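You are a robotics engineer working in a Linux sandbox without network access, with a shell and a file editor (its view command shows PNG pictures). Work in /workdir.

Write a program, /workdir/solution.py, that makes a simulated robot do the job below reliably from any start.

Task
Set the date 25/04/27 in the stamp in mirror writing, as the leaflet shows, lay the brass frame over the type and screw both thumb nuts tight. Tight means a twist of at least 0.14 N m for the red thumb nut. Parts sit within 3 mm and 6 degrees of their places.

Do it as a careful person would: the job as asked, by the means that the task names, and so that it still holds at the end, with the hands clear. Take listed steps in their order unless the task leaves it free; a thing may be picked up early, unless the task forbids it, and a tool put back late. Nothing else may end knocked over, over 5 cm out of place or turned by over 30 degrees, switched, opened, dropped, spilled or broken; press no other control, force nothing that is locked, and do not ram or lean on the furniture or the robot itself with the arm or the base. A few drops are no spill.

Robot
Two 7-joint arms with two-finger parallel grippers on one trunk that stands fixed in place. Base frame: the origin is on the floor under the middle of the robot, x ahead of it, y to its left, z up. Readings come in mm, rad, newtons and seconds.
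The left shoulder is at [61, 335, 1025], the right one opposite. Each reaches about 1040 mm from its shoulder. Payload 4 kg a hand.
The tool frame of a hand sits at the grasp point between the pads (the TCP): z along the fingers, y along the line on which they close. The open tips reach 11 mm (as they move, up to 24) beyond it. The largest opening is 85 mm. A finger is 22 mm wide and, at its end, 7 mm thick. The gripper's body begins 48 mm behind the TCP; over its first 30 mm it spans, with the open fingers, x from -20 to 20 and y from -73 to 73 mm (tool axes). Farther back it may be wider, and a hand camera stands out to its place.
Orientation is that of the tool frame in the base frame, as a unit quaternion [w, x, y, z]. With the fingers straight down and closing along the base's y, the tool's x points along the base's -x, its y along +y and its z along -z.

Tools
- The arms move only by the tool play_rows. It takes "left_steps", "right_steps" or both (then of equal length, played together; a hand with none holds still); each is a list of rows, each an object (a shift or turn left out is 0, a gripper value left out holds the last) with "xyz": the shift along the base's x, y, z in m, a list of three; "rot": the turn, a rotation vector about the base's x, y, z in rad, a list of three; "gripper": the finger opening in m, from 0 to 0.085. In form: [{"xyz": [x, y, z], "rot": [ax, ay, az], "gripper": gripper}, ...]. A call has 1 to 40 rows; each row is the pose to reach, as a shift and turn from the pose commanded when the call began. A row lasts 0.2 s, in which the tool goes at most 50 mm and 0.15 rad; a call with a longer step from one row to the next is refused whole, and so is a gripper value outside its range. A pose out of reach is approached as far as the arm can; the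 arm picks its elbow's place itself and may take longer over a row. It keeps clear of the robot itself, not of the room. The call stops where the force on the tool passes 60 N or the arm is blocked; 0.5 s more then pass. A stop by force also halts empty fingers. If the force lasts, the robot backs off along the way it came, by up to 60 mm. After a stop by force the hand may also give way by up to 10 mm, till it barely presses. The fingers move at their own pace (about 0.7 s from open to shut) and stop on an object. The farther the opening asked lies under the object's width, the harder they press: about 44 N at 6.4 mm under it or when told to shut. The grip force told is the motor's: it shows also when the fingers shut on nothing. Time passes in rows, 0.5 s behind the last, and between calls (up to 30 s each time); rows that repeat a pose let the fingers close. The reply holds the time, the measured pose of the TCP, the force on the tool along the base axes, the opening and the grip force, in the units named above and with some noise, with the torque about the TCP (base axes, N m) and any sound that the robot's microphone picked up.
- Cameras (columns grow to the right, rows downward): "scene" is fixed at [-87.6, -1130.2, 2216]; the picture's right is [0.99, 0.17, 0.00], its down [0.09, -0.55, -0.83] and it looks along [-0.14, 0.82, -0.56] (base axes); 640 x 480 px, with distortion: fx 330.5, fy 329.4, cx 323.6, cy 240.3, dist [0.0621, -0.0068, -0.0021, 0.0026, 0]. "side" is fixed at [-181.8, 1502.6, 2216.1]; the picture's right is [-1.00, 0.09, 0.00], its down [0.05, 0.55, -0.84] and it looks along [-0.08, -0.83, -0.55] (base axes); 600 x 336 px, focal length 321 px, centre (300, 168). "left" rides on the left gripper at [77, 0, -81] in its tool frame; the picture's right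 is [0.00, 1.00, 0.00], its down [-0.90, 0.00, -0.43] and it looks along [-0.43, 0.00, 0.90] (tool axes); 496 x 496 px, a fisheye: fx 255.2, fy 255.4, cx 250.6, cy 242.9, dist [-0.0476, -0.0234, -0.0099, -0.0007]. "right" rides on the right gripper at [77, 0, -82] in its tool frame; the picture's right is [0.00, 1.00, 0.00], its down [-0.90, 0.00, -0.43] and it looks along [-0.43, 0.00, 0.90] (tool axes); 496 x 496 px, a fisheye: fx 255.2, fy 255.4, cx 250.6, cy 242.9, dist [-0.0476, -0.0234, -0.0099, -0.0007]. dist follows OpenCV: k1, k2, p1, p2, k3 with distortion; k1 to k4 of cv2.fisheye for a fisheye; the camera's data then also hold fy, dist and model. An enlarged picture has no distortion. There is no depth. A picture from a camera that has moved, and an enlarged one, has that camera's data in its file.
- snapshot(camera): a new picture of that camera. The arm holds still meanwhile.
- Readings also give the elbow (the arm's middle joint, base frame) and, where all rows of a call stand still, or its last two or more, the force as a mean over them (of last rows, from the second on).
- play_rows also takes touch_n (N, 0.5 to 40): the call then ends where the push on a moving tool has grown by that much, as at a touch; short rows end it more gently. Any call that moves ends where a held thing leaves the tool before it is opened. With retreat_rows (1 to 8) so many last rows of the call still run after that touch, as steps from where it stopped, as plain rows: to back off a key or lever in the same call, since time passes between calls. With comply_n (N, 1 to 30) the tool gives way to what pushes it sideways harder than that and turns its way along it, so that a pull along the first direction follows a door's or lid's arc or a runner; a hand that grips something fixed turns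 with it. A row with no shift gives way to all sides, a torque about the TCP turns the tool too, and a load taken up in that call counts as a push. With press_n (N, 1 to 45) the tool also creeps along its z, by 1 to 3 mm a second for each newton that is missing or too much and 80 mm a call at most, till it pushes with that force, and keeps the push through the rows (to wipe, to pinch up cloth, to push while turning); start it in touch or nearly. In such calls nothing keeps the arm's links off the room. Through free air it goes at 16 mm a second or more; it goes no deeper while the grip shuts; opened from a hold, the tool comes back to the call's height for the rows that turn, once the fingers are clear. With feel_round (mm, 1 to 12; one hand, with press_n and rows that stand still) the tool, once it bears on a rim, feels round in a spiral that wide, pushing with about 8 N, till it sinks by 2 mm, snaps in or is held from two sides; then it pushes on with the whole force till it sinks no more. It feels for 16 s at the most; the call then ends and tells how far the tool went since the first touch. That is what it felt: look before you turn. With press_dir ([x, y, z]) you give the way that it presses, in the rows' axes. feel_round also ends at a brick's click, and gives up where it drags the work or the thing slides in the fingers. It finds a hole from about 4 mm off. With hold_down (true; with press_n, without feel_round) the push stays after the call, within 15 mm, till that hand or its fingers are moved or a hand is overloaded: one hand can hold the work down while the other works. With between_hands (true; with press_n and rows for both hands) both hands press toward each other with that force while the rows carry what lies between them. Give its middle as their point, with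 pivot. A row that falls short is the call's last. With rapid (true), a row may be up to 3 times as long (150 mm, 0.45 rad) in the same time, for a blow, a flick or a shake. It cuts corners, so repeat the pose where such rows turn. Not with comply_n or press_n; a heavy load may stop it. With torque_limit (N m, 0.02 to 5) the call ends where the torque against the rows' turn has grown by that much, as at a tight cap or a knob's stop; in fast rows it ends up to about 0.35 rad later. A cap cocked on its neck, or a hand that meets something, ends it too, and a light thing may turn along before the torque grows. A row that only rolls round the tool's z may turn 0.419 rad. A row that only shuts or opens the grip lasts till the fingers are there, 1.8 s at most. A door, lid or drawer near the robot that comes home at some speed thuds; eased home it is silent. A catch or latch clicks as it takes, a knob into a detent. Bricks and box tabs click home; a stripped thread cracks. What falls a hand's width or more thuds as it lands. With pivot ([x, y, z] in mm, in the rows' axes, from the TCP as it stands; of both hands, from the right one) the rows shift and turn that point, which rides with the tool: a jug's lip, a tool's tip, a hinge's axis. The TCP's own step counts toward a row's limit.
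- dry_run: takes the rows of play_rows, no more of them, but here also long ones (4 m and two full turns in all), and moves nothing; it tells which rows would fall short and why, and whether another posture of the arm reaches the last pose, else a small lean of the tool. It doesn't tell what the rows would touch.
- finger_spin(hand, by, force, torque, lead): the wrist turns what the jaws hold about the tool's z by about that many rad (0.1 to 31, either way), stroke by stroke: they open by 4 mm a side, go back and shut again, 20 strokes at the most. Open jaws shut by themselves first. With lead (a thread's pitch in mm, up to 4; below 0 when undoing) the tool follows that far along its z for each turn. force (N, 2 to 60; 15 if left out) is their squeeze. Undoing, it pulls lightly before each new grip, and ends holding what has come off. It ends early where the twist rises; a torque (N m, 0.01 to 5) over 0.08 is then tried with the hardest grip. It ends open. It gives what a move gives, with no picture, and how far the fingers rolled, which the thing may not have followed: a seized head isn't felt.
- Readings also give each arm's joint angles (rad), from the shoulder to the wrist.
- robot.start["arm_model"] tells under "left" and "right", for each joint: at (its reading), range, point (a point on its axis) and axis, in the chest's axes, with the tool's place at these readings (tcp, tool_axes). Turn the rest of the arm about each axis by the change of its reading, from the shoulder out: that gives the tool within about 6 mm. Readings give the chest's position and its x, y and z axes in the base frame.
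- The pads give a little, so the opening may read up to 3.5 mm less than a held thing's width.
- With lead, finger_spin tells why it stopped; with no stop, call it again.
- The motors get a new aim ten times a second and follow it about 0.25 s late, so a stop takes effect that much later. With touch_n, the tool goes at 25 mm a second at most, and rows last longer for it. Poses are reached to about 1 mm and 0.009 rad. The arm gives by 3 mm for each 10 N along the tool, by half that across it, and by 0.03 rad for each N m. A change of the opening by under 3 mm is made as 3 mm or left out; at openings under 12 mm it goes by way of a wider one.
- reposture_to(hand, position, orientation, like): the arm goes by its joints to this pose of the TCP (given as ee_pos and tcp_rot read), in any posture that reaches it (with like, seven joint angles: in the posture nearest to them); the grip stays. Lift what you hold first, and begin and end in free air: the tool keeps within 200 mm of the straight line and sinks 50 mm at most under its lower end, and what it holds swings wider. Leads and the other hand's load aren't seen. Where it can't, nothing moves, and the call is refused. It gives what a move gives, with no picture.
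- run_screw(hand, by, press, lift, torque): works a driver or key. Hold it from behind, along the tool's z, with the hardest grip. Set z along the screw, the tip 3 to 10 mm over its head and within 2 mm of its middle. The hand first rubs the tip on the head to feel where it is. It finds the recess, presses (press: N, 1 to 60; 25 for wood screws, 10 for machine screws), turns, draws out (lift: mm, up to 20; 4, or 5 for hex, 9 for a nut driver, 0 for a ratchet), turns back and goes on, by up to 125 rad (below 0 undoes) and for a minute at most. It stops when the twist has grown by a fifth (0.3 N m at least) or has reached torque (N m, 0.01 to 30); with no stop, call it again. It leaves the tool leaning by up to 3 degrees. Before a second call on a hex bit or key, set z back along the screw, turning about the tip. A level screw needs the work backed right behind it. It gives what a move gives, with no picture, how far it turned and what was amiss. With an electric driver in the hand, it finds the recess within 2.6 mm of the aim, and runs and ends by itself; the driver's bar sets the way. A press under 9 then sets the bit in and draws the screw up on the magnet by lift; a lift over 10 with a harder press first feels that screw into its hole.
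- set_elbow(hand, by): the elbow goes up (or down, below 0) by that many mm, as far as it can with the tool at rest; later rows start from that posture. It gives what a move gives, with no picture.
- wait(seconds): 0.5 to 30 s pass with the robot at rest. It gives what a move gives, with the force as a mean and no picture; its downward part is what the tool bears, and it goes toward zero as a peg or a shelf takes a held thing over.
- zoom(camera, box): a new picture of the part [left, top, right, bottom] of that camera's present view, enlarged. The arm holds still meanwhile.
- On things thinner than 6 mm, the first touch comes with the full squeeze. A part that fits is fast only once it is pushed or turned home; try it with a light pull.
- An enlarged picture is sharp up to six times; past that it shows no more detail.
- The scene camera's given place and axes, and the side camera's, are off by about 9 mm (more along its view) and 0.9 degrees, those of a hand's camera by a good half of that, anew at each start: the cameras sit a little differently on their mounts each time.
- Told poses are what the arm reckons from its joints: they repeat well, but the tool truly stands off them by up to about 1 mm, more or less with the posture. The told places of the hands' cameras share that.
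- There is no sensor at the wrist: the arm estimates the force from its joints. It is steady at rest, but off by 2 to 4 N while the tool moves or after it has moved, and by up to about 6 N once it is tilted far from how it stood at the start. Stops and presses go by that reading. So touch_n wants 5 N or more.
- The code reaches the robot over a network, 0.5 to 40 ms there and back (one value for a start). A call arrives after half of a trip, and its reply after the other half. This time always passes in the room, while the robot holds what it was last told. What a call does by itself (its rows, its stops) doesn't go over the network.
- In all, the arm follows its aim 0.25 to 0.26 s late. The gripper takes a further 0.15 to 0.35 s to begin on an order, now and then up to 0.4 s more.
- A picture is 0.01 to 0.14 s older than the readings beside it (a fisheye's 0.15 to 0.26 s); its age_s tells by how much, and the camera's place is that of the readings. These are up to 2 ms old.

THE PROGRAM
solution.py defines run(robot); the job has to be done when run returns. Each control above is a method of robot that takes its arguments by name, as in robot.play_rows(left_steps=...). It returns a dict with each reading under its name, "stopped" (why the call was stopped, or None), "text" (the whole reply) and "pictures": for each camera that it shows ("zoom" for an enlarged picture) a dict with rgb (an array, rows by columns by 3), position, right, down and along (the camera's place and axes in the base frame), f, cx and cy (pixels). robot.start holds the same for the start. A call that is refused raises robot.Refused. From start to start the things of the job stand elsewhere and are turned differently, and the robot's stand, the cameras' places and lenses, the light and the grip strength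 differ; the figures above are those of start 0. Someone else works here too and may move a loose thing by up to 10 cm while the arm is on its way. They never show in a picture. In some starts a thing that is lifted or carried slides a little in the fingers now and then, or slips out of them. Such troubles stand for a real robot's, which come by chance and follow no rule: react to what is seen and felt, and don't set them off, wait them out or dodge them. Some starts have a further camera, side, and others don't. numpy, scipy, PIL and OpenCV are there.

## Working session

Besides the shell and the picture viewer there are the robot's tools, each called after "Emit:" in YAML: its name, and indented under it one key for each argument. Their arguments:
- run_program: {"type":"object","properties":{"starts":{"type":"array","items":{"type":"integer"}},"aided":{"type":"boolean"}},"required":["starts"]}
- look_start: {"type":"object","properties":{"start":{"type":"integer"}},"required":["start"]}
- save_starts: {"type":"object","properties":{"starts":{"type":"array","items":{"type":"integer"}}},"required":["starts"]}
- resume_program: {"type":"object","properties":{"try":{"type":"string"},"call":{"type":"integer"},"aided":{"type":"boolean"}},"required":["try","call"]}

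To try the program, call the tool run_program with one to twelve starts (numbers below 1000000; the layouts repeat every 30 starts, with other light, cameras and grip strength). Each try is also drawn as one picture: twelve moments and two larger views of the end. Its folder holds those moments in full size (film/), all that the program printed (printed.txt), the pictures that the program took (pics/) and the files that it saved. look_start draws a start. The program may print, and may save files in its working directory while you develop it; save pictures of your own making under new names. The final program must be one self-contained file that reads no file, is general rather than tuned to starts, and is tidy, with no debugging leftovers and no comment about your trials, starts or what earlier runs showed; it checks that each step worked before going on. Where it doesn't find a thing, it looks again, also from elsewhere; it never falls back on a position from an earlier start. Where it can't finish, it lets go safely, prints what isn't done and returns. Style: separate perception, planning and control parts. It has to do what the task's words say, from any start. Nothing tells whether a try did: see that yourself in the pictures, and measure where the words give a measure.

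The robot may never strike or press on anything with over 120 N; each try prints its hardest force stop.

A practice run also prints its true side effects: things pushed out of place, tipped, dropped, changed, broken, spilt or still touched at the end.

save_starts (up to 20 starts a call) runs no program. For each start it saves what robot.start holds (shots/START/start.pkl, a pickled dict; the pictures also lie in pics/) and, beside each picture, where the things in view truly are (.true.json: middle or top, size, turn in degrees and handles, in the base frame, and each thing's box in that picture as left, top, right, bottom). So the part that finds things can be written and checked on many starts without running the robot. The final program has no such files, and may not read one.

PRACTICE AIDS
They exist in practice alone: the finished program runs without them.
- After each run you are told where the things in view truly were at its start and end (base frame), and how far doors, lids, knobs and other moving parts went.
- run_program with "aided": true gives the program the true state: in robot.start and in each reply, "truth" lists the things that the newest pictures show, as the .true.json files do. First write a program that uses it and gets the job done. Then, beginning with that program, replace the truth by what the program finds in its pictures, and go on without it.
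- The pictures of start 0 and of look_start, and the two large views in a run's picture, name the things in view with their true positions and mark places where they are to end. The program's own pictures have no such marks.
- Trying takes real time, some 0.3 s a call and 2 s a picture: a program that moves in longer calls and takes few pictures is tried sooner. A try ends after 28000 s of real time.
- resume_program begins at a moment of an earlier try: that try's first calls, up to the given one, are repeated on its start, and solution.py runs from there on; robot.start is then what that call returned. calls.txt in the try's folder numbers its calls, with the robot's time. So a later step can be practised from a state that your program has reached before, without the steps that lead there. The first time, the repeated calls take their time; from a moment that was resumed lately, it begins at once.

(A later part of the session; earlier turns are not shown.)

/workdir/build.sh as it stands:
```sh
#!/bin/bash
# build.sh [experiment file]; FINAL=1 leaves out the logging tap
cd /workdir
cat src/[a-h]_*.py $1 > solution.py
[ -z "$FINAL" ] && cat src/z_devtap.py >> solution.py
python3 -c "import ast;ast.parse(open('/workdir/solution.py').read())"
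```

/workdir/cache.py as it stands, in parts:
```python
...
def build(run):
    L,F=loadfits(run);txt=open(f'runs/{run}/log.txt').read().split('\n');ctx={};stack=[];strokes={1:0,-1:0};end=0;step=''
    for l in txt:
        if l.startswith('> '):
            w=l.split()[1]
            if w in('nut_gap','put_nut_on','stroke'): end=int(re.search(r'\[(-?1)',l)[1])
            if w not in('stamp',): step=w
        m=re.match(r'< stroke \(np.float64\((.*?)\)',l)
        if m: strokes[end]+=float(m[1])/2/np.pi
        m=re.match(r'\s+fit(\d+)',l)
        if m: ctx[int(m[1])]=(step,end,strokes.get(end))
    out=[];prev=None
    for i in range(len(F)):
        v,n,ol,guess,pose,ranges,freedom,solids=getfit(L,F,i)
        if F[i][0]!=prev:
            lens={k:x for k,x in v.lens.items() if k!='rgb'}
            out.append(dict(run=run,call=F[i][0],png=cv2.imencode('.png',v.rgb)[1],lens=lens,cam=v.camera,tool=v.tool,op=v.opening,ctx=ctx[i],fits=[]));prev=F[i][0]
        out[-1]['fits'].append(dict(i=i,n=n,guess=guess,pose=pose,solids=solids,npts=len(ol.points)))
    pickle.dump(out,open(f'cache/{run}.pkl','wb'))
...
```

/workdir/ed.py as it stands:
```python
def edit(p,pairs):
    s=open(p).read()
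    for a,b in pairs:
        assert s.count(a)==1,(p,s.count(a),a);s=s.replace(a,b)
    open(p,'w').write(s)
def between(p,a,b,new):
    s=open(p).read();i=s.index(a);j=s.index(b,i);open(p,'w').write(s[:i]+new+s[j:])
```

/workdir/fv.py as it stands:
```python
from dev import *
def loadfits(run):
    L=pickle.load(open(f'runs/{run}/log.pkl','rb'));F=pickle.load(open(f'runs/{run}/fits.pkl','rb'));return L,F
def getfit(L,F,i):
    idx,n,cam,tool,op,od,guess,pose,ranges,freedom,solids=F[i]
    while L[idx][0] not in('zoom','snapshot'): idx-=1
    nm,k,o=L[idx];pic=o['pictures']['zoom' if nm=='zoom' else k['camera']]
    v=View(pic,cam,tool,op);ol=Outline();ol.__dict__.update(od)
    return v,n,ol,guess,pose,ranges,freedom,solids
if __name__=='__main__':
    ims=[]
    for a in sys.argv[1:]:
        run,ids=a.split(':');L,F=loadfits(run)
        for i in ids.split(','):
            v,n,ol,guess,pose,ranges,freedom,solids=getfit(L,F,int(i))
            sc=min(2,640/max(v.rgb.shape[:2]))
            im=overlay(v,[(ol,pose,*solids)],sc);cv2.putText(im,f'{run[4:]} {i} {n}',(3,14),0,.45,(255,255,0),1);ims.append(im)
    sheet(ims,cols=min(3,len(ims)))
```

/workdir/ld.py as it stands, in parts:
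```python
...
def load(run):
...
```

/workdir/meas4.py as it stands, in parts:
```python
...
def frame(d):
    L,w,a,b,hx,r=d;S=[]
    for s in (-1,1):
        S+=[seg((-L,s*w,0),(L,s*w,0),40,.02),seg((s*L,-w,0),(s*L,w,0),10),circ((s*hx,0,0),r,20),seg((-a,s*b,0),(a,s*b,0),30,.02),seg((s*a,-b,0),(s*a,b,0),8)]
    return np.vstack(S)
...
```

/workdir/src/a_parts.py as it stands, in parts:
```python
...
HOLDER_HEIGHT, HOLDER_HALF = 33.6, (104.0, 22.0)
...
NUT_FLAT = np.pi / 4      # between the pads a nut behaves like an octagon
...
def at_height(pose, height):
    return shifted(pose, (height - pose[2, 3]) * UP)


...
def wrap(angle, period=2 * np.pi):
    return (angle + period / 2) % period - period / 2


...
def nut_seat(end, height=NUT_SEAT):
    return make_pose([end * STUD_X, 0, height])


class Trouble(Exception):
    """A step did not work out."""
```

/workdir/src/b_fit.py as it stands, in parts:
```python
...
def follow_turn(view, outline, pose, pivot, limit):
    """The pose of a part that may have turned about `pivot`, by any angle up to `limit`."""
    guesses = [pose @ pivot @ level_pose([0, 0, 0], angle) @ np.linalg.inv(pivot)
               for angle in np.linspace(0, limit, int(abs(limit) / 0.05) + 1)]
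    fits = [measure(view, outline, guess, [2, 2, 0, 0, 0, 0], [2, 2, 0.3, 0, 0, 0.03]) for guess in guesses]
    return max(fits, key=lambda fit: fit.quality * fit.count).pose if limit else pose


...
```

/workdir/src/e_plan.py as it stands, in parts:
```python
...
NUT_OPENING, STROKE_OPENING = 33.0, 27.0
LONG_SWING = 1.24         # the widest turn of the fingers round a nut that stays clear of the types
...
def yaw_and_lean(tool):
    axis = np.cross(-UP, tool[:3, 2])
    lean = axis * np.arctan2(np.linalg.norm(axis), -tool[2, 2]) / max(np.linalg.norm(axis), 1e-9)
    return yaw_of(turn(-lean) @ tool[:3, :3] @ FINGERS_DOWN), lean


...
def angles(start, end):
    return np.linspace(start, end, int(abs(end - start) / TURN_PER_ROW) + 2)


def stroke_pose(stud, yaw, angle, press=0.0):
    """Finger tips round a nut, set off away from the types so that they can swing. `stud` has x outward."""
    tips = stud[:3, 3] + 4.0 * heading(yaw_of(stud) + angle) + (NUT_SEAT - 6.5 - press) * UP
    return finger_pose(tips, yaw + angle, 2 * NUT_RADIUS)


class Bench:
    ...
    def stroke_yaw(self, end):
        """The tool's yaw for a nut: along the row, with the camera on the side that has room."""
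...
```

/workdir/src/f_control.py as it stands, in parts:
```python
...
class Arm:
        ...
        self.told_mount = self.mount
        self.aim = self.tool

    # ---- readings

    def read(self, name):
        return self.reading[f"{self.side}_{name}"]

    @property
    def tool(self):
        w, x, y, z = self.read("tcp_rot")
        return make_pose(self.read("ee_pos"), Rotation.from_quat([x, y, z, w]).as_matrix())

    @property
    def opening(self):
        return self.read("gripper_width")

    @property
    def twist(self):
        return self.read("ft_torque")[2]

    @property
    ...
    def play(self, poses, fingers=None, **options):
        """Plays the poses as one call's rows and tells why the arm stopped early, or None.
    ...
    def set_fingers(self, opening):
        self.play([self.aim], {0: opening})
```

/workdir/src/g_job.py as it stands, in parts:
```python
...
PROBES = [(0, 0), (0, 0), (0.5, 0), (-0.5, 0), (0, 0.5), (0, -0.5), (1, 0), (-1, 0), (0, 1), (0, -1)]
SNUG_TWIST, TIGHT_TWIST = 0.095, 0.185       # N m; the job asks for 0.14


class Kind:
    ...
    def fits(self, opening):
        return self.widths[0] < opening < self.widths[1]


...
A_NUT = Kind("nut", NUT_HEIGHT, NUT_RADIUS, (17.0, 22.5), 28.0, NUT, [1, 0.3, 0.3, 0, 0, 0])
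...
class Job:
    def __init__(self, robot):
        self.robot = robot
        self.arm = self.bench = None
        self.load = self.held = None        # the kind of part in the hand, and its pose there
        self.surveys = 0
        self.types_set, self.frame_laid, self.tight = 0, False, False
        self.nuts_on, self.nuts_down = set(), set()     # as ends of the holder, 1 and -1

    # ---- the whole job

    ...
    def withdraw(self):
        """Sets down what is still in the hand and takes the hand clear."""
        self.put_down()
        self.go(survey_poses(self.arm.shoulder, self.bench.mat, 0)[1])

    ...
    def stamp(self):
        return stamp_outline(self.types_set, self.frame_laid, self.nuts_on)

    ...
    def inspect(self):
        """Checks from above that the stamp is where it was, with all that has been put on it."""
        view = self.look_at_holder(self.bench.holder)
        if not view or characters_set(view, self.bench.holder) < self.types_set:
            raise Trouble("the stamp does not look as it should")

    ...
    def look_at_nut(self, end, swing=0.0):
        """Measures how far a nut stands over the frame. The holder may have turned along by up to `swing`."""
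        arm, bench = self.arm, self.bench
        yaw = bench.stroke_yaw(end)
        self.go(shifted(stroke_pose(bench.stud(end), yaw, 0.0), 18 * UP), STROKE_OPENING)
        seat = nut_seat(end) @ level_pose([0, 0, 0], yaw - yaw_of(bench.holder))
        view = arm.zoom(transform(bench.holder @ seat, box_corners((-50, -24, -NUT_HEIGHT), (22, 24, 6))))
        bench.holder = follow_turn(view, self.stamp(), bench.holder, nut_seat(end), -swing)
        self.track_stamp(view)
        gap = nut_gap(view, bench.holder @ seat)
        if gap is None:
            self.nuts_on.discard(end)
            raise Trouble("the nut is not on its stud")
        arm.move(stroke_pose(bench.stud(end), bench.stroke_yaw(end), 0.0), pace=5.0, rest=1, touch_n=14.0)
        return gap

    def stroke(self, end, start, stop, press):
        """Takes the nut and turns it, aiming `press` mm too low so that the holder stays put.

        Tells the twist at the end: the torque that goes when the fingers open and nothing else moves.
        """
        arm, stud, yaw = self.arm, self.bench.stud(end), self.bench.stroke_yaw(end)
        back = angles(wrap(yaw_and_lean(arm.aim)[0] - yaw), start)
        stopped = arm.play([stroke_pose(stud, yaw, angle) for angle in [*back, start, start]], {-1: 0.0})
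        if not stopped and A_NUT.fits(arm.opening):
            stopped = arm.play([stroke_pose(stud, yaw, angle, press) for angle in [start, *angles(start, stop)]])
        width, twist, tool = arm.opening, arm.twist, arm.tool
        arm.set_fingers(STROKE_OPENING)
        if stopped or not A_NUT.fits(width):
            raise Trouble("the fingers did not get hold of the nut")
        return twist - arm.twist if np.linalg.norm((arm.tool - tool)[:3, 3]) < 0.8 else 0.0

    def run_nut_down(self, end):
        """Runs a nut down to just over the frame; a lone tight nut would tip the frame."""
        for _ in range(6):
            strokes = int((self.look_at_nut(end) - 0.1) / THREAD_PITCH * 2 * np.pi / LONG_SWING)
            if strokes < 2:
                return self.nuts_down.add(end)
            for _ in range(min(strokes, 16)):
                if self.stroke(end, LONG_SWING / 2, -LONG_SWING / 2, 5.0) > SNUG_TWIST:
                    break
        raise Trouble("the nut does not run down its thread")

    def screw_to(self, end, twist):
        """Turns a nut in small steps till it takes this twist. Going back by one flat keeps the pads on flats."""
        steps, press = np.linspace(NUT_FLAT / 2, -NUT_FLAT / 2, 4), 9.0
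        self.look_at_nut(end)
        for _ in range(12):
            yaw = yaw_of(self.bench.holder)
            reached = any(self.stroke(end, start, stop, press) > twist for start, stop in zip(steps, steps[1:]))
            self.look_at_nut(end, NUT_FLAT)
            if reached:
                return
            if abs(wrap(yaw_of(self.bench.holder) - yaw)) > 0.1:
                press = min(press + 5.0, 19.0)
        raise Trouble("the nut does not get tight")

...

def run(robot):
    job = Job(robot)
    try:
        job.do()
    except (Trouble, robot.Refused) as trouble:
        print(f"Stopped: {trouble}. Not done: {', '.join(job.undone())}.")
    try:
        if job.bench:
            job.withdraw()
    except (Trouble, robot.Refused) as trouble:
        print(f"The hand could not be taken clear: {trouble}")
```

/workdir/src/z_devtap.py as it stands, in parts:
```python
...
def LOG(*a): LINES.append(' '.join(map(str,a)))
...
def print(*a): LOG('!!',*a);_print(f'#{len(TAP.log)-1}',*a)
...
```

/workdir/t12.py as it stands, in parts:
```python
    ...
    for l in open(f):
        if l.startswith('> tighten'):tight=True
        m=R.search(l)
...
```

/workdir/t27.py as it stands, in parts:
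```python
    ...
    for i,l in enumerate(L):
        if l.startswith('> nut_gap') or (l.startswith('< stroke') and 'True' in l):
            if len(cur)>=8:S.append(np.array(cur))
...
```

```bash
cd /workdir && for r in runs/01[1-6]_start*; do echo -n "$r "; grep -o 'w=\(19\|20\)\.[0-9] g=[0-9.]*' $r/log.txt | awk -F= '{s+=$3;n++} END{if(n)printf "%.1f n=%d\n",s/n,n; else print ""}'; done; cat mkresume.py; cat exp/tw3.py; cat t26.py
```

```text
runs/011_start60 
runs/011_start69 
runs/011_start71 
runs/012_start62 21.8 n=142
runs/012_start63 36.8 n=159
runs/012_start64 27.8 n=142
runs/012_start66 22.8 n=164
runs/012_start68 
runs/012_start70 35.8 n=145
runs/012_start72 39.8 n=144
runs/012_start74 41.8 n=4
runs/012_start75 
runs/012_start76 
runs/012_start77 29.8 n=140
runs/012_start79 
runs/013_start70 35.8 n=15
runs/014_start70 35.7 n=66
runs/015_start70 35.7 n=62
runs/016_start80 40.8 n=204
runs/016_start81 43.8 n=182
# mkresume.py run call codefile : solution.py = src + tap + restored job + experiment(job)
from fv import *
import os,base64,subprocess
run,call,code=sys.argv[1],int(sys.argv[2]),sys.argv[3]
L,F=loadfits(run)
if os.path.exists(f'runs/{run}/states.pkl'):
    S=[s for s in pickle.load(open(f'runs/{run}/states.pkl','rb')) if s[0]==call][0];_,_,_,A,B,J=S
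else:
    class R: start=L[0][2]
    side=[k['camera'] for n,k,o in L if n=='zoom'][0];arm=Arm(R,side);f=[f for f in F if f[0]<=call and f[1]=='STAMP'][-1]
    arm.mount=np.linalg.inv(f[3])@f[2];arm.reading=[o for n,k,o in L[:call+1] if n=='play_rows'][-1];arm.aim=arm.tool
    A={k:v for k,v in arm.__dict__.items() if k not in('robot','reading','lens')}
    mat=find_mat([Arm(R,s).view_of(R.start['pictures'][s]) for s in('left','right')])
    b=Bench(at_height(mat,f[7][2,3]-HOLDER_HEIGHT),arm.shoulder);b.holder=f[7];B=b.__dict__
    J=dict(surveys=1,types_set=8,frame_laid=True,nuts_on={1,-1},nuts_down={1,-1})
lens={k:v for k,v in L[0][2]['pictures'][A['side']].items() if k!='rgb'}
blob=base64.b64encode(pickle.dumps((A,B,J,lens))).decode()
subprocess.run('./build.sh')
open('solution.py','a').write(f'''
def RESUME(robot):
    import pickle,base64
    A,B,J,lens=pickle.loads(base64.b64decode("{blob}"))
    job=Job(robot);job.__dict__.update(J);job.load={{k.name:k for k in (*TYPES.values(),A_NUT,A_FRAME,A_HOLDER)}}.get(job.load)
    job.arm=Arm.__new__(Arm);job.arm.__dict__.update(A,robot=robot,reading=robot.start,lens=dict(lens,rgb=np.zeros((496,496,3),np.uint8)))
    job.bench=Bench(B['mat'],B['shoulder']);job.bench.__dict__.update(B)
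    if job.arm.side+'_ee_pos' not in robot.start: job.arm.reading=robot.wait(seconds=0.5)
    experiment(job)
'''+open(code).read())
def experiment(job):
    job.run_nut_down(1);job.tighten();job.withdraw()
from dev import *
L=pickle.load(open(f'runs/{sys.argv[1]}/log.pkl','rb'))
s='right' if any('right_steps' in k for n,k,o in L[-20:]) else 'left'
def g(o,n): return np.array(o[s+'_'+n])
for i in range(3,len(L)):
    n,k,o=L[i]
    if n=='play_rows' and len(k.get(s+'_steps',[]))==1 and L[i-1][0]=='play_rows' and L[i-2][0]=='play_rows' and k[s+'_steps'][0].get('gripper')==0.027:
        a,c=L[i-1][2],L[i-2][2];dF=g(a,'wrist_force')-g(o,'wrist_force');dT=g(a,'ft_torque')-g(o,'ft_torque')
        w,x,y,z=g(a,'tcp_rot');R=Rotation.from_quat([x,y,z,w]).as_matrix();dj=g(o,'joint angles')-g(a,'joint angles')
        print(i,'w',g(c,'gripper_width'),g(a,'gripper_width'),'move',(g(o,'ee_pos')-g(a,'ee_pos')).round(1),'dj',np.abs(dj).max().round(3),'dF tool',(R.T@dF).round(1),'dT',dT.round(2),'dt',round(o['time_s']-a['time_s'],1))
```

```bash
cd /workdir && cat > /tmp/e.py <<'E'
from ed import *
edit('src/g_job.py',[
("SNUG_TWIST, TIGHT_TWIST = 0.095, 0.185       # N m; the job asks for 0.14\n",
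 "SNUG_TWIST, TIGHT_TWIST = 0.095, 0.205       # N m; the job asks for 0.14\nHOLD_DOWN = 15.0          # N; this push on a nut keeps the holder from turning along\n"),
("        self.nuts_on, self.nuts_down = set(), set()     # as ends of the holder, 1 and -1\n",
 "        self.nuts_on, self.nuts_down = set(), set()     # as ends of the holder, 1 and -1\n        self.twists = {1: 0.0, -1: 0.0}\n"),
("        bench.holder = follow_turn(view, self.stamp(), bench.holder, nut_seat(end), -swing)\n",
 "        guess = at_height(bench.holder, bench.table + HOLDER_HEIGHT)\n        bench.holder = follow_turn(view, self.stamp(), guess, nut_seat(end), -swing)\n"),
("            self.nuts_on.discard(end)\n","            self.nuts_on.discard(end)\n            self.nuts_down.discard(end)\n            self.twists[end] = 0.0\n"),
("if self.stroke(end, LONG_SWING / 2, -LONG_SWING / 2, 5.0) > SNUG_TWIST:","if self.stroke(end, LONG_SWING / 2, -LONG_SWING / 2, 5.0)[0] > SNUG_TWIST:"),
])
between('src/g_job.py','    def stroke(self','    def run_nut_down','''    def stroke(self, end, start, stop, press):
        """Takes the nut and turns it, aiming `press` mm too low so that the holder stays put.

        Tells the twist and the push at the end, which are what goes when the fingers open. Both are None
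        if the hand moved just then, or if the pads slid down toward the frame.
        """
        arm, stud, yaw = self.arm, self.bench.stud(end), self.bench.stroke_yaw(end)
        back = angles(wrap(yaw_and_lean(arm.aim)[0] - yaw), start)
        stopped = arm.play([stroke_pose(stud, yaw, angle) for angle in [*back, start, start]], {-1: 0.0})
        level = arm.tool[2, 3]
        if not stopped and A_NUT.fits(arm.opening):
            stopped = arm.play([stroke_pose(stud, yaw, angle, press) for angle in [start, *angles(start, stop)]])
        width, twist, push, tool = arm.opening, arm.twist, arm.push, arm.tool
        arm.set_fingers(STROKE_OPENING)
        if stopped or not A_NUT.fits(width):
            raise Trouble("the fingers did not get hold of the nut")
        if np.linalg.norm((arm.tool - tool)[:3, 3]) > 0.8 or level - tool[2, 3] > 3.5:
            return 0.0, np.inf
        return twist - arm.twist, push - arm.push

''')
between('src/g_job.py','    def screw_to(self','\n\ndef run(robot)','''    def screw_to(self, end, twist, count):
        """Turns a nut till it takes this twist, in `count` steps for each of its flats."""
        steps, press = np.linspace(NUT_FLAT / 2, -NUT_FLAT / 2, count + 1), 9.0
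        self.look_at_nut(end)
        for _ in range(12):
            for start, stop in zip(steps, steps[1:]):
                self.twists[end], push = self.stroke(end, start, stop, press)
                press = np.clip(press + np.clip(0.5 * (HOLD_DOWN - push), -1.5, 3.0), 6.0, 15.0)
                if self.twists[end] > twist:
                    break
            self.look_at_nut(end, NUT_FLAT)
            if self.twists[end] > twist:
                return
        raise Trouble("the nut does not get tight")

    def tighten(self):
        """Tightens the nuts by turns, so that the frame stays flat. Either only adds to the other's load."""
        for twist, count in ((SNUG_TWIST, 3), (TIGHT_TWIST, 6)):
            for end in (-1, 1):
                if self.twists[end] <= twist:
                    self.screw_to(end, twist, count)
        self.inspect()
        self.tight = True
''')
edit('src/f_control.py',[('''    @property
    def winding(self):''','''    @property
    def push(self):
        return self.read("wrist_force")[2]

    @property
    def winding(self):''')])
E
python3 /tmp/e.py; cat ed.py; grep -n '^> \(run_nut_down\|tighten\|seat\|look_at_nut\|put_nut\|screw\)' -A1 runs/012_start62/log.txt | grep -v '^--' | cut -c1-90 | head -40; python3 -c "
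import pickle
for s in pickle.load(open('runs/016_start80/states.pkl','rb')): print(s[:3])"
cat > tw.sh <<'E'
#!/bin/bash
# tw.sh run : twists/pushes, gaps, holder yaw while tightening
python3 - "$@" <<'P'
import re,sys
for run in sys.argv[1:]:
    L=open(f'runs/{run}/log.txt').read().split('\n');on=False;last='';o=run
    for l in L:
        if l.startswith('> tighten'): on=True
        if not on: continue
        l=re.sub(r'np.float64\(([^)]*)\)',r'\1',l)
        if 'STAMP' in l: last=l
        if l.startswith('> screw_to'): o+='\n '+l[11:]+' '
        if l.startswith('!!'): o+='\n'+l
        if l.startswith('< stroke'):
            v=eval(l[9:].replace('inf','99'));o+='%.2f/%.0f '%v
        if l.startswith('< look_at_nut'): o+='[%.2f %.0f°] '%(float(l[14:]),float(re.search(r'\[([^]]*)\]',last).group(1).split()[-1]))
    print(o)
P
E
```

```text
def edit(p,pairs):
    s=open(p).read()
    for a,b in pairs:
        assert s.count(a)==1,(p,s.count(a),a);s=s.replace(a,b)
    open(p,'w').write(s)
def between(p,a,b,new):
    s=open(p).read();i=s.index(a);j=s.index(b,i);open(p,'w').write(s[:i]+new+s[j:])
365:> put_nut_on [1]
366-> shift_nut []
401:> run_nut_down [1]
402-> nut_gap [1, np.float64(1.5767896257296468)]
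518:> put_nut_on [-1]
519-> pick_nut []
540:> run_nut_down [-1]
541-> nut_gap [-1, np.float64(4.719575285794789)]
659:> tighten []
660:> screw_home [-1]
661-> nut_gap [-1, np.float64(4.711800565556742)]
679:> screw_home [1]
680-> nut_gap [1, np.float64(1.5694851408731034)]
739:> screw_home [-1]
740-> nut_gap [-1, np.float64(4.709451052367606)]
809:> screw_home [1]
810-> nut_gap [1, np.float64(1.568160713102651)]
829:> screw_home [-1]
830-> nut_gap [-1, np.float64(4.708216488873517)]
(5, 'look_round', [])
(13, 'bring_holder_near', [])
(13, 'set_type', [])
(28, 'set_type', [])
(40, 'set_type', [])
(52, 'set_type', [])
(64, 'set_type', [])
(76, 'set_type', [])
(88, 'set_type', [])
(100, 'set_type', [])
(115, 'lay_frame', [])
(129, 'put_nut_on', [1])
(138, 'run_nut_down', [1])
(231, 'put_nut_on', [-1])
(240, 'run_nut_down', [-1])
(333, 'tighten', [])
(491, 'look_round', [])
(499, 'bring_holder_near', [])
(499, 'tighten', [])
```

```bash
cd /workdir && sed -n 655,663p runs/012_start62/log.txt | cut -c1-100; cat > exp/tw4.py <<'E'
def experiment(job):
    job.twists={1:0.,-1:0.}
    job.run_nut_down(1);job.run_nut_down(-1);job.tighten();job.withdraw()
E
grep -n 'stop\b' runs/012_start62/calls.txt | head -3
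```

```text
    fit126 STAMP [754.41 269.51 755.27   0.    -0.   -90.03] d [-0.34  0.2   0.12 -0.    0.    0.  ]
    fit127 NUT [754.6  358.07 775.69   0.    -0.   -89.59] d [ 0.44  0.13 -2.08  0.    0.   -0.  ] q
  #308 t=586.5 play_rows {'left_steps': 5, 'touch_n': 14.0} p=[754.4, 362.2, 792.5] F=[-0.2, -0.9, 1
< nut_gap 0.9245405630325649
> tighten []
> screw_home [-1]
> nut_gap [-1, np.float64(4.711800565556742)]
  #309 t=587.6 play_rows {'left_steps': 3} p=[754.6, 362.3, 810.9] F=[-1.6, -1.5, 0.5] T=[0.33, -0.2
  #310 zoom {'camera': 'left', 'box': [198, 196, 299, 320]}
```

```bash
cd /workdir && python3 mkresume.py 012_start62 308 exp/tw4.py && tail -5 solution.py
```

```text
    if job.arm.side+'_ee_pos' not in robot.start: job.arm.reading=robot.wait(seconds=0.5)
    experiment(job)
def experiment(job):
    job.twists={1:0.,-1:0.}
    job.run_nut_down(1);job.run_nut_down(-1);job.tighten();job.withdraw()
```

Emit:
resume_program:
  try: "012_start62"
  call: 308

```text
start 62: the program ran to its end; ended at 1338 s after 433 calls; force stops 0; side effects: none; picture: runs/017_start62/film.png
truly, at the start (base frame, mm): date stamp holder middle [783.0, 199.0, 745.0], turned -73.0 degrees; zero type middle [688.0, 377.0, 744.0], turned -91.0 degrees; two type middle [687.0, 301.0, 744.0], turned -91.0 degrees; two type middle [686.0, 263.0, 744.0], turned -91.0 degrees; four type middle [685.0, 187.0, 744.0], turned -91.0 degrees; five type middle [632.0, 378.0, 744.0], turned -91.0 degrees; seven type middle [632.0, 340.0, 744.0], turned -91.0 degrees; slash type middle [630.0, 264.0, 744.0], turned -91.0 degrees; slash type middle [630.0, 226.0, 744.0], turned -91.0 degrees; brass clamp frame middle [685.0, -33.0, 732.0], turned -89.0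 degrees; red thumb nut middle [799.0, 11.0, 726.0], turned 54.0 degrees; red thumb nut middle [591.0, 43.0, 726.0], turned 111.0 degrees; eight type middle [631.0, 302.0, 744.0], turned -91.0 degrees; one type middle [688.0, 339.0, 744.0], turned -91.0 degrees; type rack middle [659.0, 282.0, 726.0], turned -91.0 degrees; drinking water tap middle [270.0, 465.0, 807.0], turned to 0.0 degrees (shut 0.0, open 25.0)
truly, at the end (base frame, mm): date stamp holder middle [760.0, 276.0, 745.0], turned -90.0 degrees; zero type middle [759.0, 266.0, 760.0], turned -90.0 degrees; two type middle [759.0, 212.0, 760.0], turned -90.0 degrees; two type middle [760.0, 320.0, 760.0], turned -91.0 degrees; four type middle [760.0, 284.0, 760.0], turned -91.0 degrees; five type middle [759.0, 231.0, 760.0], turned -90.0 degrees; seven type middle [760.0, 338.0, 760.0], turned -90.0 degrees; slash type middle [759.0, 249.0, 760.0], turned -91.0 degrees; slash type middle [760.0, 302.0, 760.0], turned -90.0 degrees; brass clamp frame middle [759.0, 276.0, 758.0], turned -90.0 degrees; red thumb nut middle [759.0, 187.0, 767.0], turned 151.0 degrees; red thumb nut middle [760.0, 365.0, 766.0], turned 148.0 degrees; one type middle [688.0, 339.0, 744.0], turned -91.0 degrees; type rack middle [658.0, 282.0, 726.0], turned -91.0 degrees; eight type middle [631.0, 302.0, 744.0], turned -91.0 degrees; three type middle [685.0, 225.0, 744.0], turned -91.0 degrees
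truly, parts that move: drinking water tap turns from 0 (shut) to 25 (open) degrees: 0 at the start, 0 to 0 on the way, 0 at the end
#433 Traceback (most recent call last):
  File "solution.py", line 1735, in run
    try: globals().get('RESUME',_run)(TAP)
         ~~~~~~~~~~~~~~~~~~~~~~~~~~~~^^^^^
  File "solution.py", line 1747, in RESUME
    experiment(job)
    ~~~~~~~~~~^^^^^
  File "solution.py", line 1750, in experiment
    job.run_nut_down(1);job.run_nut_down(-1);job.tighten();job.withdraw()
                                             ~~~~~~~~~~~^^
  File "solution.py", line 1705, in g
    return f(self,*a,**k)
  File "solution.py", line 1691, in g
    o=f(self,*a,**k)
  File "solution.py", line 1648, in tighten
    self.screw_to(end, twist, count)
    ~~~~~~~~~~~~~^^^^^^^^^^^^^^^^^^^
  File "solution.py", line 1691, in g
    o=f(self,*a,**k)
  File "solution.py", line 1641, in screw_to
    raise Trouble("the nut does not get tight")
<run_path>.Trouble: the nut does not get tight
```

```bash
cd /workdir && ./tw.sh 017_start62; python3 t26.py 017_start62 | tail -110
```

```text
017_start62
 [-1, 0.095, 3] [0.14 -90°] -0.03/11 0.01/11 -0.01/14 [0.07 -90°] -0.01/15 -0.02/14 0.01/13 [-0.09 -90°] -0.01/14 0.00/99 -0.02/14 [-0.23 -89°] -0.03/15 0.01/14 0.01/14 [-0.31 -89°] 0.04/15 0.00/99 0.02/14 [-0.44 -89°] 0.02/15 0.04/14 0.05/14 [-0.56 -89°] 0.00/99 0.15/12 [-0.61 -89°] 
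 [1, 0.095, 3] [0.23 -89°] 0.05/9 0.05/13 0.05/14 [0.97 -90°] 0.04/12 0.10/15 [0.98 -90°] 
 [-1, 0.205, 6] [-0.66 -90°] 0.02/9 -0.03/13 0.03/12 0.09/14 0.00/99 0.03/12 [-0.66 -90°] 0.00/99 -0.05/12 0.00/99 0.14/12 0.00/99 0.05/12 [-0.66 -90°] 0.00/99 0.00/99 -0.09/11 0.00/99 0.09/13 0.06/13 [-0.67 -90°] 0.00/99 -0.10/12 0.00/99 0.12/13 0.00/99 0.00/99 [-0.66 -90°] 0.02/12 -0.04/11 0.00/99 0.08/14 0.00/99 0.11/12 [-0.65 -90°] 0.00/99 -0.03/12 0.00/99 0.14/12 0.17/12 0.00/99 [-0.66 -90°] 0.00/99 -0.03/13 -0.09/12 0.00/99 0.11/12 0.00/99 [-0.65 -90°] 0.02/13 0.00/99 -0.10/13 0.13/13 0.00/99 0.11/12 [-0.65 -91°] 0.00/99 0.02/11 0.00/99 0.00/99 0.15/12 0.11/12 [-0.65 -91°] 0.00/99 0.00/99 -0.08/13 0.05/13 0.00/99 0.13/12 [-0.68 -90°] 0.00/99 0.00/99 -0.03/12 0.02/13 0.00/99 0.07/14 [-0.66 -90°] 0.05/13 0.10/13 0.00/99 0.00/99 0.12/12 0.00/99 [-0.64 -90°] 
!! Traceback (most recent call last):
22 w 20.7 20.7 move [ 0.   0.  -0.1] dj 0.002 dF tool [ 1.2  2.5 -6. ] dT [0.05 0.02 0.01] dt 1.9
25 w 20.4 19.5 move [-0.1  0.  -0.1] dj 0.002 dF tool [ 1.9  2.2 -6.4] dT [0.02 0.07 0.03] dt 1.5
28 w 20.7 20.7 move [0. 0. 0.] dj 0.002 dF tool [ 1.   2.6 -6.4] dT [-0.01 -0.01  0.02] dt 1.5
31 w 20.4 19.2 move [ 0.   0.  -0.1] dj 0.006 dF tool [ 0.9  0.9 -6.8] dT [0.15 0.   0.  ] dt 1.6
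41 w 20.4 20.4 move [ 0.   0.  -0.1] dj 0.005 dF tool [-0.9  0.1 -5.5] dT [-0.04  0.08  0.03] dt 1.6
44 w 20.7 20.7 move [0. 0. 0.] dj 0.006 dF tool [ 0.  -0.4 -5.9] dT [0.05 0.11 0.  ] dt 1.6
47 w 19.5 19.5 move [0. 0. 0.] dj 0.0 dF tool [-0.1  0.4 -5.8] dT [0.02 0.07 0.02] dt 1.9
50 w 20.7 20.7 move [0.1 0.  0. ] dj 0.005 dF tool [ 0.1  0.3 -4.2] dT [0.   0.12 0.03] dt 1.5
53 w 20.1 19.5 move [0.1 0.  0.1] dj 0.0 dF tool [-1.3 -0.4 -4.3] dT [-0.02  0.09  0.  ] dt 1.6
56 w 20.7 20.7 move [-0.1  0.   0. ] dj 0.001 dF tool [ 0.3  1.  -5.2] dT [0.01 0.05 0.01] dt 1.5
59 w 20.4 19.5 move [-0.1  0.  -0.1] dj 0.003 dF tool [-1.5 -0.6 -6.1] dT [-0.09  0.01  0.01] dt 1.5
62 w 20.7 20.7 move [-0.1  0.  -0.1] dj 0.002 dF tool [ 0.7  1.1 -4.8] dT [0.07 0.04 0.  ] dt 1.6
65 w 20.4 19.5 move [0. 0. 0.] dj 0.002 dF tool [-0.8  0.6 -4.6] dT [-0.02  0.1  -0.01] dt 1.5
74 w 20.7 20.4 move [0. 0. 0.] dj 0.004 dF tool [  0.4  -4.1 -11.1] dT [-0.09  0.11 -0.03] dt 1.6
77 w 20.4 19.2 move [-0.1  0.   0. ] dj 0.005 dF tool [ -0.8  -3.6 -11.2] dT [-0.04  0.15  0.01] dt 1.5
80 w 19.2 19.2 move [-0.1  0.   0. ] dj 0.004 dF tool [ -0.9  -3.9 -13.6] dT [-0.08  0.15 -0.01] dt 1.9
86 w 19.2 19.2 move [0. 0. 0.] dj 0.003 dF tool [  0.6  -4.7 -14.9] dT [-0.08  0.1  -0.01] dt 1.6
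89 w 19.5 19.2 move [ 0.  -0.1 -0.1] dj 0.005 dF tool [  0.2  -4.3 -13.7] dT [-0.06  0.13 -0.02] dt 1.5
92 w 19.5 19.2 move [-0.1  0.   0. ] dj 0.005 dF tool [ -0.3  -3.2 -13.4] dT [-0.05  0.13  0.01] dt 1.6
98 w 19.2 19.2 move [0. 0. 0.] dj 0.004 dF tool [  0.8  -3.4 -14.5] dT [-0.07  0.08 -0.01] dt 1.8
101 w 19.5 19.2 move [-0.1  0.  -0.1] dj 0.002 dF tool [  0.4  -1.4 -13. ] dT [-0.01  0.05  0.  ] dt 1.6
104 w 19.5 19.2 move [-0.2  0.1  0. ] dj 0.005 dF tool [ -2.6  -4.4 -14.5] dT [-0.07  0.18 -0.02] dt 2.0
110 w 19.2 19.2 move [0. 0. 0.] dj 0.004 dF tool [  1.6  -4.2 -15.1] dT [-0.07  0.09 -0.03] dt 1.6
113 w 19.5 19.2 move [-0.1 -0.1 -0.1] dj 0.005 dF tool [  0.7  -3.4 -13.8] dT [-0.08  0.07  0.01] dt 1.5
116 w 19.5 19.2 move [-0.1  0.1  0. ] dj 0.004 dF tool [ -1.8  -4.5 -14.5] dT [-0.06  0.15  0.01] dt 1.9
122 w 19.5 19.2 move [-0.1 -0.1 -0.1] dj 0.007 dF tool [  1.8  -4.5 -14.6] dT [-0.16 -0.09  0.04] dt 1.8
125 w 19.5 19.2 move [ 0.   0.1 -0.1] dj 0.004 dF tool [ -0.4  -4.  -14.8] dT [-0.04  0.13  0.01] dt 1.9
128 w 19.5 19.5 move [-0.1  0.   0. ] dj 0.003 dF tool [ -2.1  -3.7 -13.7] dT [-0.13  0.03  0.02] dt 1.9
134 w 19.2 19.5 move [-0.1 -0.1 -0.1] dj 0.004 dF tool [  1.2  -4.5 -14.8] dT [-0.07  0.09  0.02] dt 1.5
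137 w 19.5 19.5 move [-0.1  0.  -0.1] dj 0.007 dF tool [ -0.8  -3.2 -14.3] dT [-0.09  0.05  0.04] dt 1.5
140 w 19.5 19.5 move [ 0.   0.1 -0.1] dj 0.003 dF tool [ -1.2  -4.3 -13.9] dT [-0.06  0.15  0.05] dt 1.9
146 w 19.5 19.5 move [-0.1 -0.1  0. ] dj 0.002 dF tool [  0.8  -3.2 -13.1] dT [-0.04  0.09  0.15] dt 1.9
149 w 19.5 20.4 move [-0.1  0.   0. ] dj 0.004 dF tool [ -0.7  -2.6 -12.1] dT [-0.08  0.07  0.15] dt 1.6
159 w 20.7 19.5 move [0.  0.1 0. ] dj 0.002 dF tool [ 0.8  3.7 -8.6] dT [0.03 0.16 0.05] dt 1.5
162 w 19.5 19.2 move [-0.1  0.1  0. ] dj 0.007 dF tool [ -0.5   5.8 -13.1] dT [0.11 0.15 0.05] dt 1.6
165 w 19.5 19.5 move [0. 0. 0.] dj 0.005 dF tool [  0.6   4.4 -13.6] dT [0.06 0.08 0.05] dt 2.0
171 w 19.5 19.5 move [0. 0. 0.] dj 0.006 dF tool [ -1.3   3.5 -12.3] dT [0.08 0.11 0.04] dt 1.5
174 w 19.5 19.5 move [0. 0. 0.] dj 0.003 dF tool [ -0.1   6.3 -14.7] dT [0.12 0.16 0.1 ] dt 1.6
184 w 20.7 20.7 move [0. 0. 0.] dj 0.002 dF tool [ 1.2 -4.2 -9.4] dT [0.   0.1  0.02] dt 1.6
187 w 20.7 20.1 move [ 0.   0.  -0.1] dj 0.003 dF tool [  0.7  -5.5 -12.9] dT [-0.08  0.16 -0.03] dt 1.5
190 w 20.1 19.5 move [0.2 0.  0. ] dj 0.002 dF tool [  0.8  -5.5 -12.5] dT [-0.03  0.16  0.03] dt 1.6
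193 w 19.5 20.4 move [-0.1  0.   0. ] dj 0.005 dF tool [ -0.4  -5.  -13.8] dT [-0.03  0.13  0.09] dt 1.5
196 w 20.4 20.7 move [-0.1  0.  -0.1] dj 0.004 dF tool [ -0.5  -4.1 -13.8] dT [0.   0.12 0.05] dt 1.6
199 w 20.7 20.7 move [0.  0.1 0. ] dj 0.004 dF tool [ -1.4  -3.4 -12.1] dT [-0.03  0.13  0.03] dt 2.0
205 w 20.7 20.7 move [ 0.  -0.1  0.1] dj 0.002 dF tool [  1.   -3.3 -11.5] dT [-0.04  0.04 -0.03] dt 1.5
208 w 20.7 20.4 move [-0.1  0.   0. ] dj 0.006 dF tool [  1.   -5.3 -11.9] dT [-0.04  0.17 -0.05] dt 2.5
211 w 20.1 19.2 move [ 0.  -0.1  0.1] dj 0.002 dF tool [ -0.9  -5.2 -12.4] dT [-0.05  0.16  0.02] dt 1.5
214 w 19.2 20.1 move [0.  0.1 0. ] dj 0.003 dF tool [ -0.3  -5.5 -12.2] dT [-0.06  0.16  0.14] dt 1.9
217 w 20.1 20.7 move [0.  0.1 0.1] dj 0.004 dF tool [ -0.5  -1.8 -12. ] dT [-0.03  0.07  0.1 ] dt 1.6
220 w 20.7 20.7 move [0.  0.1 0. ] dj 0.001 dF tool [ -2.2  -3.9 -11.8] dT [-0.02  0.13  0.05] dt 1.9
226 w 20.7 20.7 move [ 0.  -0.1 -0.1] dj 0.006 dF tool [  1.   -2.4 -12.8] dT [-0.08  0.06  0.01] dt 1.6
229 w 20.7 20.4 move [0. 0. 0.] dj 0.004 dF tool [  1.4  -4.5 -12.1] dT [-0.03  0.11 -0.04] dt 2.1
232 w 20.4 19.5 move [0. 0. 0.] dj 0.003 dF tool [ -0.1  -3.1 -11.4] dT [-0.04  0.11 -0.09] dt 2.1
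235 w 19.5 20.1 move [-0.2  0.  -0.1] dj 0.002 dF tool [ -0.8  -5.2 -13.4] dT [-0.16  0.08  0.17] dt 1.6
238 w 20.1 20.7 move [-0.1  0.1 -0.1] dj 0.003 dF tool [ -1.1  -3.5 -12.7] dT [-0.03  0.14  0.09] dt 1.5
241 w 20.7 20.7 move [0.  0.1 0. ] dj 0.003 dF tool [ -2.3  -4.7 -12.8] dT [-0.04  0.14  0.06] dt 1.6
247 w 20.7 20.7 move [0. 0. 0.] dj 0.003 dF tool [  0.9  -2.7 -12. ] dT [-0.1   0.08  0.  ] dt 1.6
250 w 20.7 20.4 move [-0.1 -0.1  0. ] dj 0.004 dF tool [  1.   -4.3 -11.6] dT [-0.09  0.08 -0.1 ] dt 1.9
253 w 20.4 19.5 move [-0.1  0.   0. ] dj 0.004 dF tool [ -0.8  -4.2 -12.2] dT [-0.07  0.17  0.02] dt 2.0
256 w 19.5 20.1 move [-0.1  0.  -0.1] dj 0.003 dF tool [ -0.7  -3.1 -12.7] dT [-0.06  0.1   0.12] dt 1.6
259 w 20.1 20.4 move [-0.2  0.   0. ] dj 0.005 dF tool [ -1.3  -4.1 -12.2] dT [-0.09  0.12  0.1 ] dt 1.5
262 w 20.4 20.7 move [-0.1  0.1  0. ] dj 0.002 dF tool [ -0.7  -3.  -12.3] dT [-0.08  0.12  0.03] dt 1.6
268 w 20.7 20.7 move [-0.1  0.   0. ] dj 0.003 dF tool [  0.4  -4.7 -11.5] dT [-0.05  0.11  0.02] dt 1.6
271 w 20.7 20.4 move [-0.1  0.   0. ] dj 0.005 dF tool [  0.   -3.2 -10.8] dT [-0.05  0.07 -0.04] dt 2.0
274 w 20.4 19.5 move [0.5 0.3 0. ] dj 0.002 dF tool [ -0.1  -4.  -12.6] dT [ 0.09  0.2  -0.09] dt 1.4
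277 w 19.5 20.1 move [-0.1  0.1 -0.2] dj 0.004 dF tool [ -1.2  -5.6 -13.5] dT [-0.04  0.12  0.08] dt 1.5
280 w 20.1 20.4 move [-0.1  0.  -0.2] dj 0.008 dF tool [ -0.7  -4.1 -12.1] dT [-0.07  0.07  0.08] dt 1.6
283 w 20.4 20.7 move [-0.2  0.  -0.1] dj 0.003 dF tool [ -0.8  -2.5 -12.4] dT [-0.03  0.09  0.11] dt 1.6
289 w 20.7 20.7 move [-0.1  0.   0. ] dj 0.004 dF tool [  0.2  -2.7 -11.7] dT [-0.07  0.03  0.04] dt 2.0
292 w 20.7 20.4 move [-0.1  0.   0. ] dj 0.005 dF tool [  0.9  -5.4 -12.4] dT [-0.06  0.15 -0.03] dt 1.6
295 w 20.4 19.5 move [-0.1  0.  -0.1] dj 0.002 dF tool [ -0.4  -5.6 -12.5] dT [-0.07  0.15 -0.13] dt 1.6
298 w 19.5 19.5 move [0.  0.1 0. ] dj 0.002 dF tool [ -0.8  -2.7 -11.6] dT [-0.06  0.08  0.14] dt 1.6
301 w 20.1 20.4 move [ 0.   0.  -0.1] dj 0.002 dF tool [ -0.2  -2.2 -12.3] dT [-0.01  0.1   0.17] dt 1.5
304 w 20.4 20.7 move [-0.2  0.  -0.1] dj 0.005 dF tool [ -1.1  -2.8 -12.7] dT [-0.06  0.08  0.07] dt 1.6
310 w 20.7 20.7 move [0.  0.1 0. ] dj 0.003 dF tool [  0.3  -5.  -12.6] dT [-0.08  0.11  0.01] dt 1.6
313 w 20.7 20.4 move [-0.2  0.   0. ] dj 0.003 dF tool [  0.6  -5.3 -12.7] dT [-0.04  0.02 -0.03] dt 1.6
316 w 20.4 20.1 move [ 0.   0.  -0.1] dj 0.004 dF tool [  0.1  -4.9 -11.9] dT [-0.1   0.13 -0.09] dt 1.5
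319 w 20.1 19.5 move [ 0.3  0.5 -0.5] dj 0.002 dF tool [  0.1  -2.9 -13. ] dT [-0.01  0.17  0.06] dt 1.9
322 w 19.5 20.4 move [0. 0. 0.] dj 0.003 dF tool [  0.2  -2.  -12. ] dT [-0.02  0.02  0.11] dt 1.5
325 w 20.4 20.7 move [0. 0. 0.] dj 0.003 dF tool [ -1.4  -2.3 -12.1] dT [-0.08  0.09  0.09] dt 1.9
331 w 20.7 20.7 move [-0.1  0.   0. ] dj 0.005 dF tool [  0.8  -4.9 -12.8] dT [-0.11  0.11  0.02] dt 2.1
334 w 20.7 20.7 move [-0.2  0.1  0. ] dj 0.007 dF tool [ -0.7  -4.2 -11.7] dT [-0.1   0.07 -0.01] dt 1.6
337 w 20.7 20.1 move [ 0.  -0.1  0. ] dj 0.004 dF tool [  0.3  -6.6 -12.7] dT [-0.07  0.09 -0.1 ] dt 1.7
340 w 20.1 19.5 move [0.  0.1 0.1] dj 0.004 dF tool [ -0.5  -4.1 -12.7] dT [-0.03  0.14  0.13] dt 1.8
343 w 19.5 20.4 move [-0.2  0.1 -0.1] dj 0.003 dF tool [ -1.   -1.5 -11.7] dT [-0.06  0.08  0.13] dt 1.6
346 w 20.4 20.7 move [-0.1  0.  -0.1] dj 0.004 dF tool [ -1.3  -2.4 -12.4] dT [-0.09  0.08  0.11] dt 1.5
352 w 20.7 20.7 move [0.  0.  0.1] dj 0.005 dF tool [ -0.1  -5.1 -11.9] dT [-0.08  0.13  0.04] dt 1.6
355 w 20.7 20.7 move [0. 0. 0.] dj 0.002 dF tool [  0.6  -1.5 -11.2] dT [-0.09  0.03  0.02] dt 1.5
358 w 20.7 20.1 move [ 0.5  0.6 -0.4] dj 0.002 dF tool [  0.6  -3.7 -12.5] dT [ 0.04  0.23 -0.08] dt 1.5
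361 w 20.1 19.5 move [-0.1  0.1 -0.1] dj 0.005 dF tool [ -1.4  -5.3 -12.1] dT [-0.11  0.13  0.09] dt 1.6
364 w 19.5 20.4 move [-0.1  0.   0. ] dj 0.003 dF tool [ -0.7  -2.3 -11.9] dT [-0.06  0.07  0.15] dt 1.5
367 w 20.4 20.7 move [-0.2  0.   0. ] dj 0.003 dF tool [ -0.6  -2.4 -11.7] dT [-0.04  0.07  0.11] dt 1.9
373 w 20.7 20.7 move [-0.1  0.   0. ] dj 0.005 dF tool [  0.5  -3.4 -11.7] dT [-0.04  0.07  0.05] dt 1.9
376 w 20.7 20.7 move [0.4 0.3 0.2] dj 0.0 dF tool [  0.2  -5.5 -12.2] dT [-0.13  0.04 -0.01] dt 1.5
379 w 20.7 20.1 move [-0.2  0.1 -0.1] dj 0.005 dF tool [  0.   -4.6 -12.9] dT [-0.09  0.13 -0.08] dt 1.6
382 w 20.1 19.5 move [0.1 0.1 0.1] dj 0.002 dF tool [ -1.   -6.  -12.7] dT [-0.07  0.14  0.05] dt 1.5
385 w 19.5 20.1 move [-0.1  0.  -0.1] dj 0.004 dF tool [ -0.4  -3.8 -12.9] dT [-0.02  0.11  0.15] dt 1.6
388 w 20.4 20.7 move [-0.2 -0.1 -0.1] dj 0.003 dF tool [ -0.2  -1.6 -12.5] dT [0.   0.07 0.13] dt 1.5
394 w 20.7 20.7 move [-0.1  0.   0. ] dj 0.006 dF tool [  0.5  -3.5 -12.1] dT [-0.07  0.06  0.07] dt 1.6
397 w 20.7 20.7 move [-0.1  0.   0. ] dj 0.002 dF tool [  0.6  -4.2 -11.8] dT [-0.07  0.09  0.05] dt 1.8
400 w 20.7 20.4 move [0. 0. 0.] dj 0.002 dF tool [  0.1  -5.2 -12. ] dT [-0.1   0.11 -0.03] dt 1.6
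403 w 20.4 19.2 move [ 0.   0.  -0.1] dj 0.004 dF tool [ -0.9  -4.8 -12.7] dT [-0.03  0.14  0.02] dt 1.5
406 w 19.2 20.1 move [-0.2  0.  -0.1] dj 0.003 dF tool [ -0.5  -3.3 -12.1] dT [-0.04  0.08  0.16] dt 1.5
409 w 20.1 20.7 move [-0.1  0.  -0.2] dj 0.003 dF tool [ -1.8  -3.9 -13.5] dT [-0.05  0.15  0.07] dt 1.6
415 w 20.7 20.7 move [-0.1 -0.1  0. ] dj 0.006 dF tool [  1.4  -5.3 -12.7] dT [-0.08  0.11  0.05] dt 1.5
418 w 20.7 20.7 move [-0.2  0.2  0.1] dj 0.004 dF tool [ -0.9  -2.4 -12.9] dT [-0.09  0.16  0.1 ] dt 1.6
421 w 20.7 20.4 move [-0.1  0.  -0.1] dj 0.003 dF tool [  0.1  -4.8 -12.2] dT [-0.06  0.14 -0.06] dt 1.5
424 w 20.4 19.5 move [-0.1  0.  -0.1] dj 0.003 dF tool [ -0.6  -5.5 -12.6] dT [-0.04  0.11 -0.11] dt 1.6
427 w 19.5 20.1 move [-0.1  0.  -0.1] dj 0.004 dF tool [ -1.3  -5.  -12.4] dT [-0.07  0.14  0.12] dt 1.6
430 w 20.1 20.7 move [-0.2 -0.1 -0.1] dj 0.004 dF tool [ -0.7  -1.9 -12.3] dT [-0.06  0.01  0.14] dt 1.6
```

```bash
cd /workdir && cat > /tmp/e.py <<'E'
from ed import *
edit('src/g_job.py',[
("HOLD_DOWN = 15.0          # N; this push on a nut keeps the holder from turning along\n",
 "HOLD_DOWN = 15.0          # N; this push on a nut keeps the holder from turning along\n"
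 "CORNER_LEVER = 0.011      # m; times the squeeze, the twist at which a nut's corners force the pads apart\n"),
])
between('src/g_job.py','    def stroke(self','    def run_nut_down','''    def stroke(self, end, start, stop, press):
        """Takes the nut and turns it, aiming `press` mm too low so that the holder stays put.

        Tells the twist at the end and how much push was lacking. Twist and push are what goes when the
        fingers open, as long as the hand stays still then and the tips have not slid down onto the frame.
        """
        arm, stud, yaw = self.arm, self.bench.stud(end), self.bench.stroke_yaw(end)
        back = angles(wrap(yaw_and_lean(arm.aim)[0] - yaw), start)
        stopped = arm.play([stroke_pose(stud, yaw, angle) for angle in [*back, start, start]], {-1: 0.0})
        level, narrow = arm.tool[2, 3], arm.opening
        if not stopped and A_NUT.fits(narrow):
            stopped = arm.play([stroke_pose(stud, yaw, angle, press) for angle in [start, *angles(start, stop)]])
        tool, width, squeeze, twist, push = arm.tool, arm.opening, arm.squeeze, arm.twist, arm.push
        arm.set_fingers(STROKE_OPENING)
        if stopped or not A_NUT.fits(width):
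            raise Trouble("the fingers did not get hold of the nut")
        if level - tool[2, 3] > 3.5:
            return 0.0, -3.0
        if np.linalg.norm((arm.tool - tool)[:3, 3]) > 0.8:
            return 0.0, 0.0
        twist, push = twist - arm.twist, push - arm.push
        if width > narrow + 0.55 and twist > 0.1:
            twist = max(twist, CORNER_LEVER * squeeze)
        return twist, min(HOLD_DOWN, 0.47 * squeeze) - push

''')
edit('src/g_job.py',[('''                self.twists[end], push = self.stroke(end, start, stop, press)
                press = np.clip(press + np.clip(0.5 * (HOLD_DOWN - push), -1.5, 3.0), 6.0, 15.0)
''','''                self.twists[end], lack = self.stroke(end, start, stop, press)
                press = np.clip(press + lack / 2, 6.0, 15.0)
''')])
edit('src/f_control.py',[('''    @property
    def twist(self):''','''    @property
    def squeeze(self):
        return self.read("gripper_force")

    @property
    def twist(self):''')])
E
python3 /tmp/e.py; cat > exp/tw4.py <<'E'
def experiment(job):
    job.twists={1:0.,-1:0.}
    job.run_nut_down(1);job.run_nut_down(-1);job.tighten()
    for end in (-1,1):
      for press in (6.,4.):
        LOG('> screw_to',[end,'probe',press])
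        job.look_at_nut(end)
        st=np.linspace(NUT_FLAT/2,-NUT_FLAT/2,10)
        for a,b in zip(st,st[1:]): job.stroke(end,a,b,press)
        job.look_at_nut(end,NUT_FLAT)
    job.withdraw()
E
python3 mkresume.py 012_start62 308 exp/tw4.py
```

```text
(no output)
```

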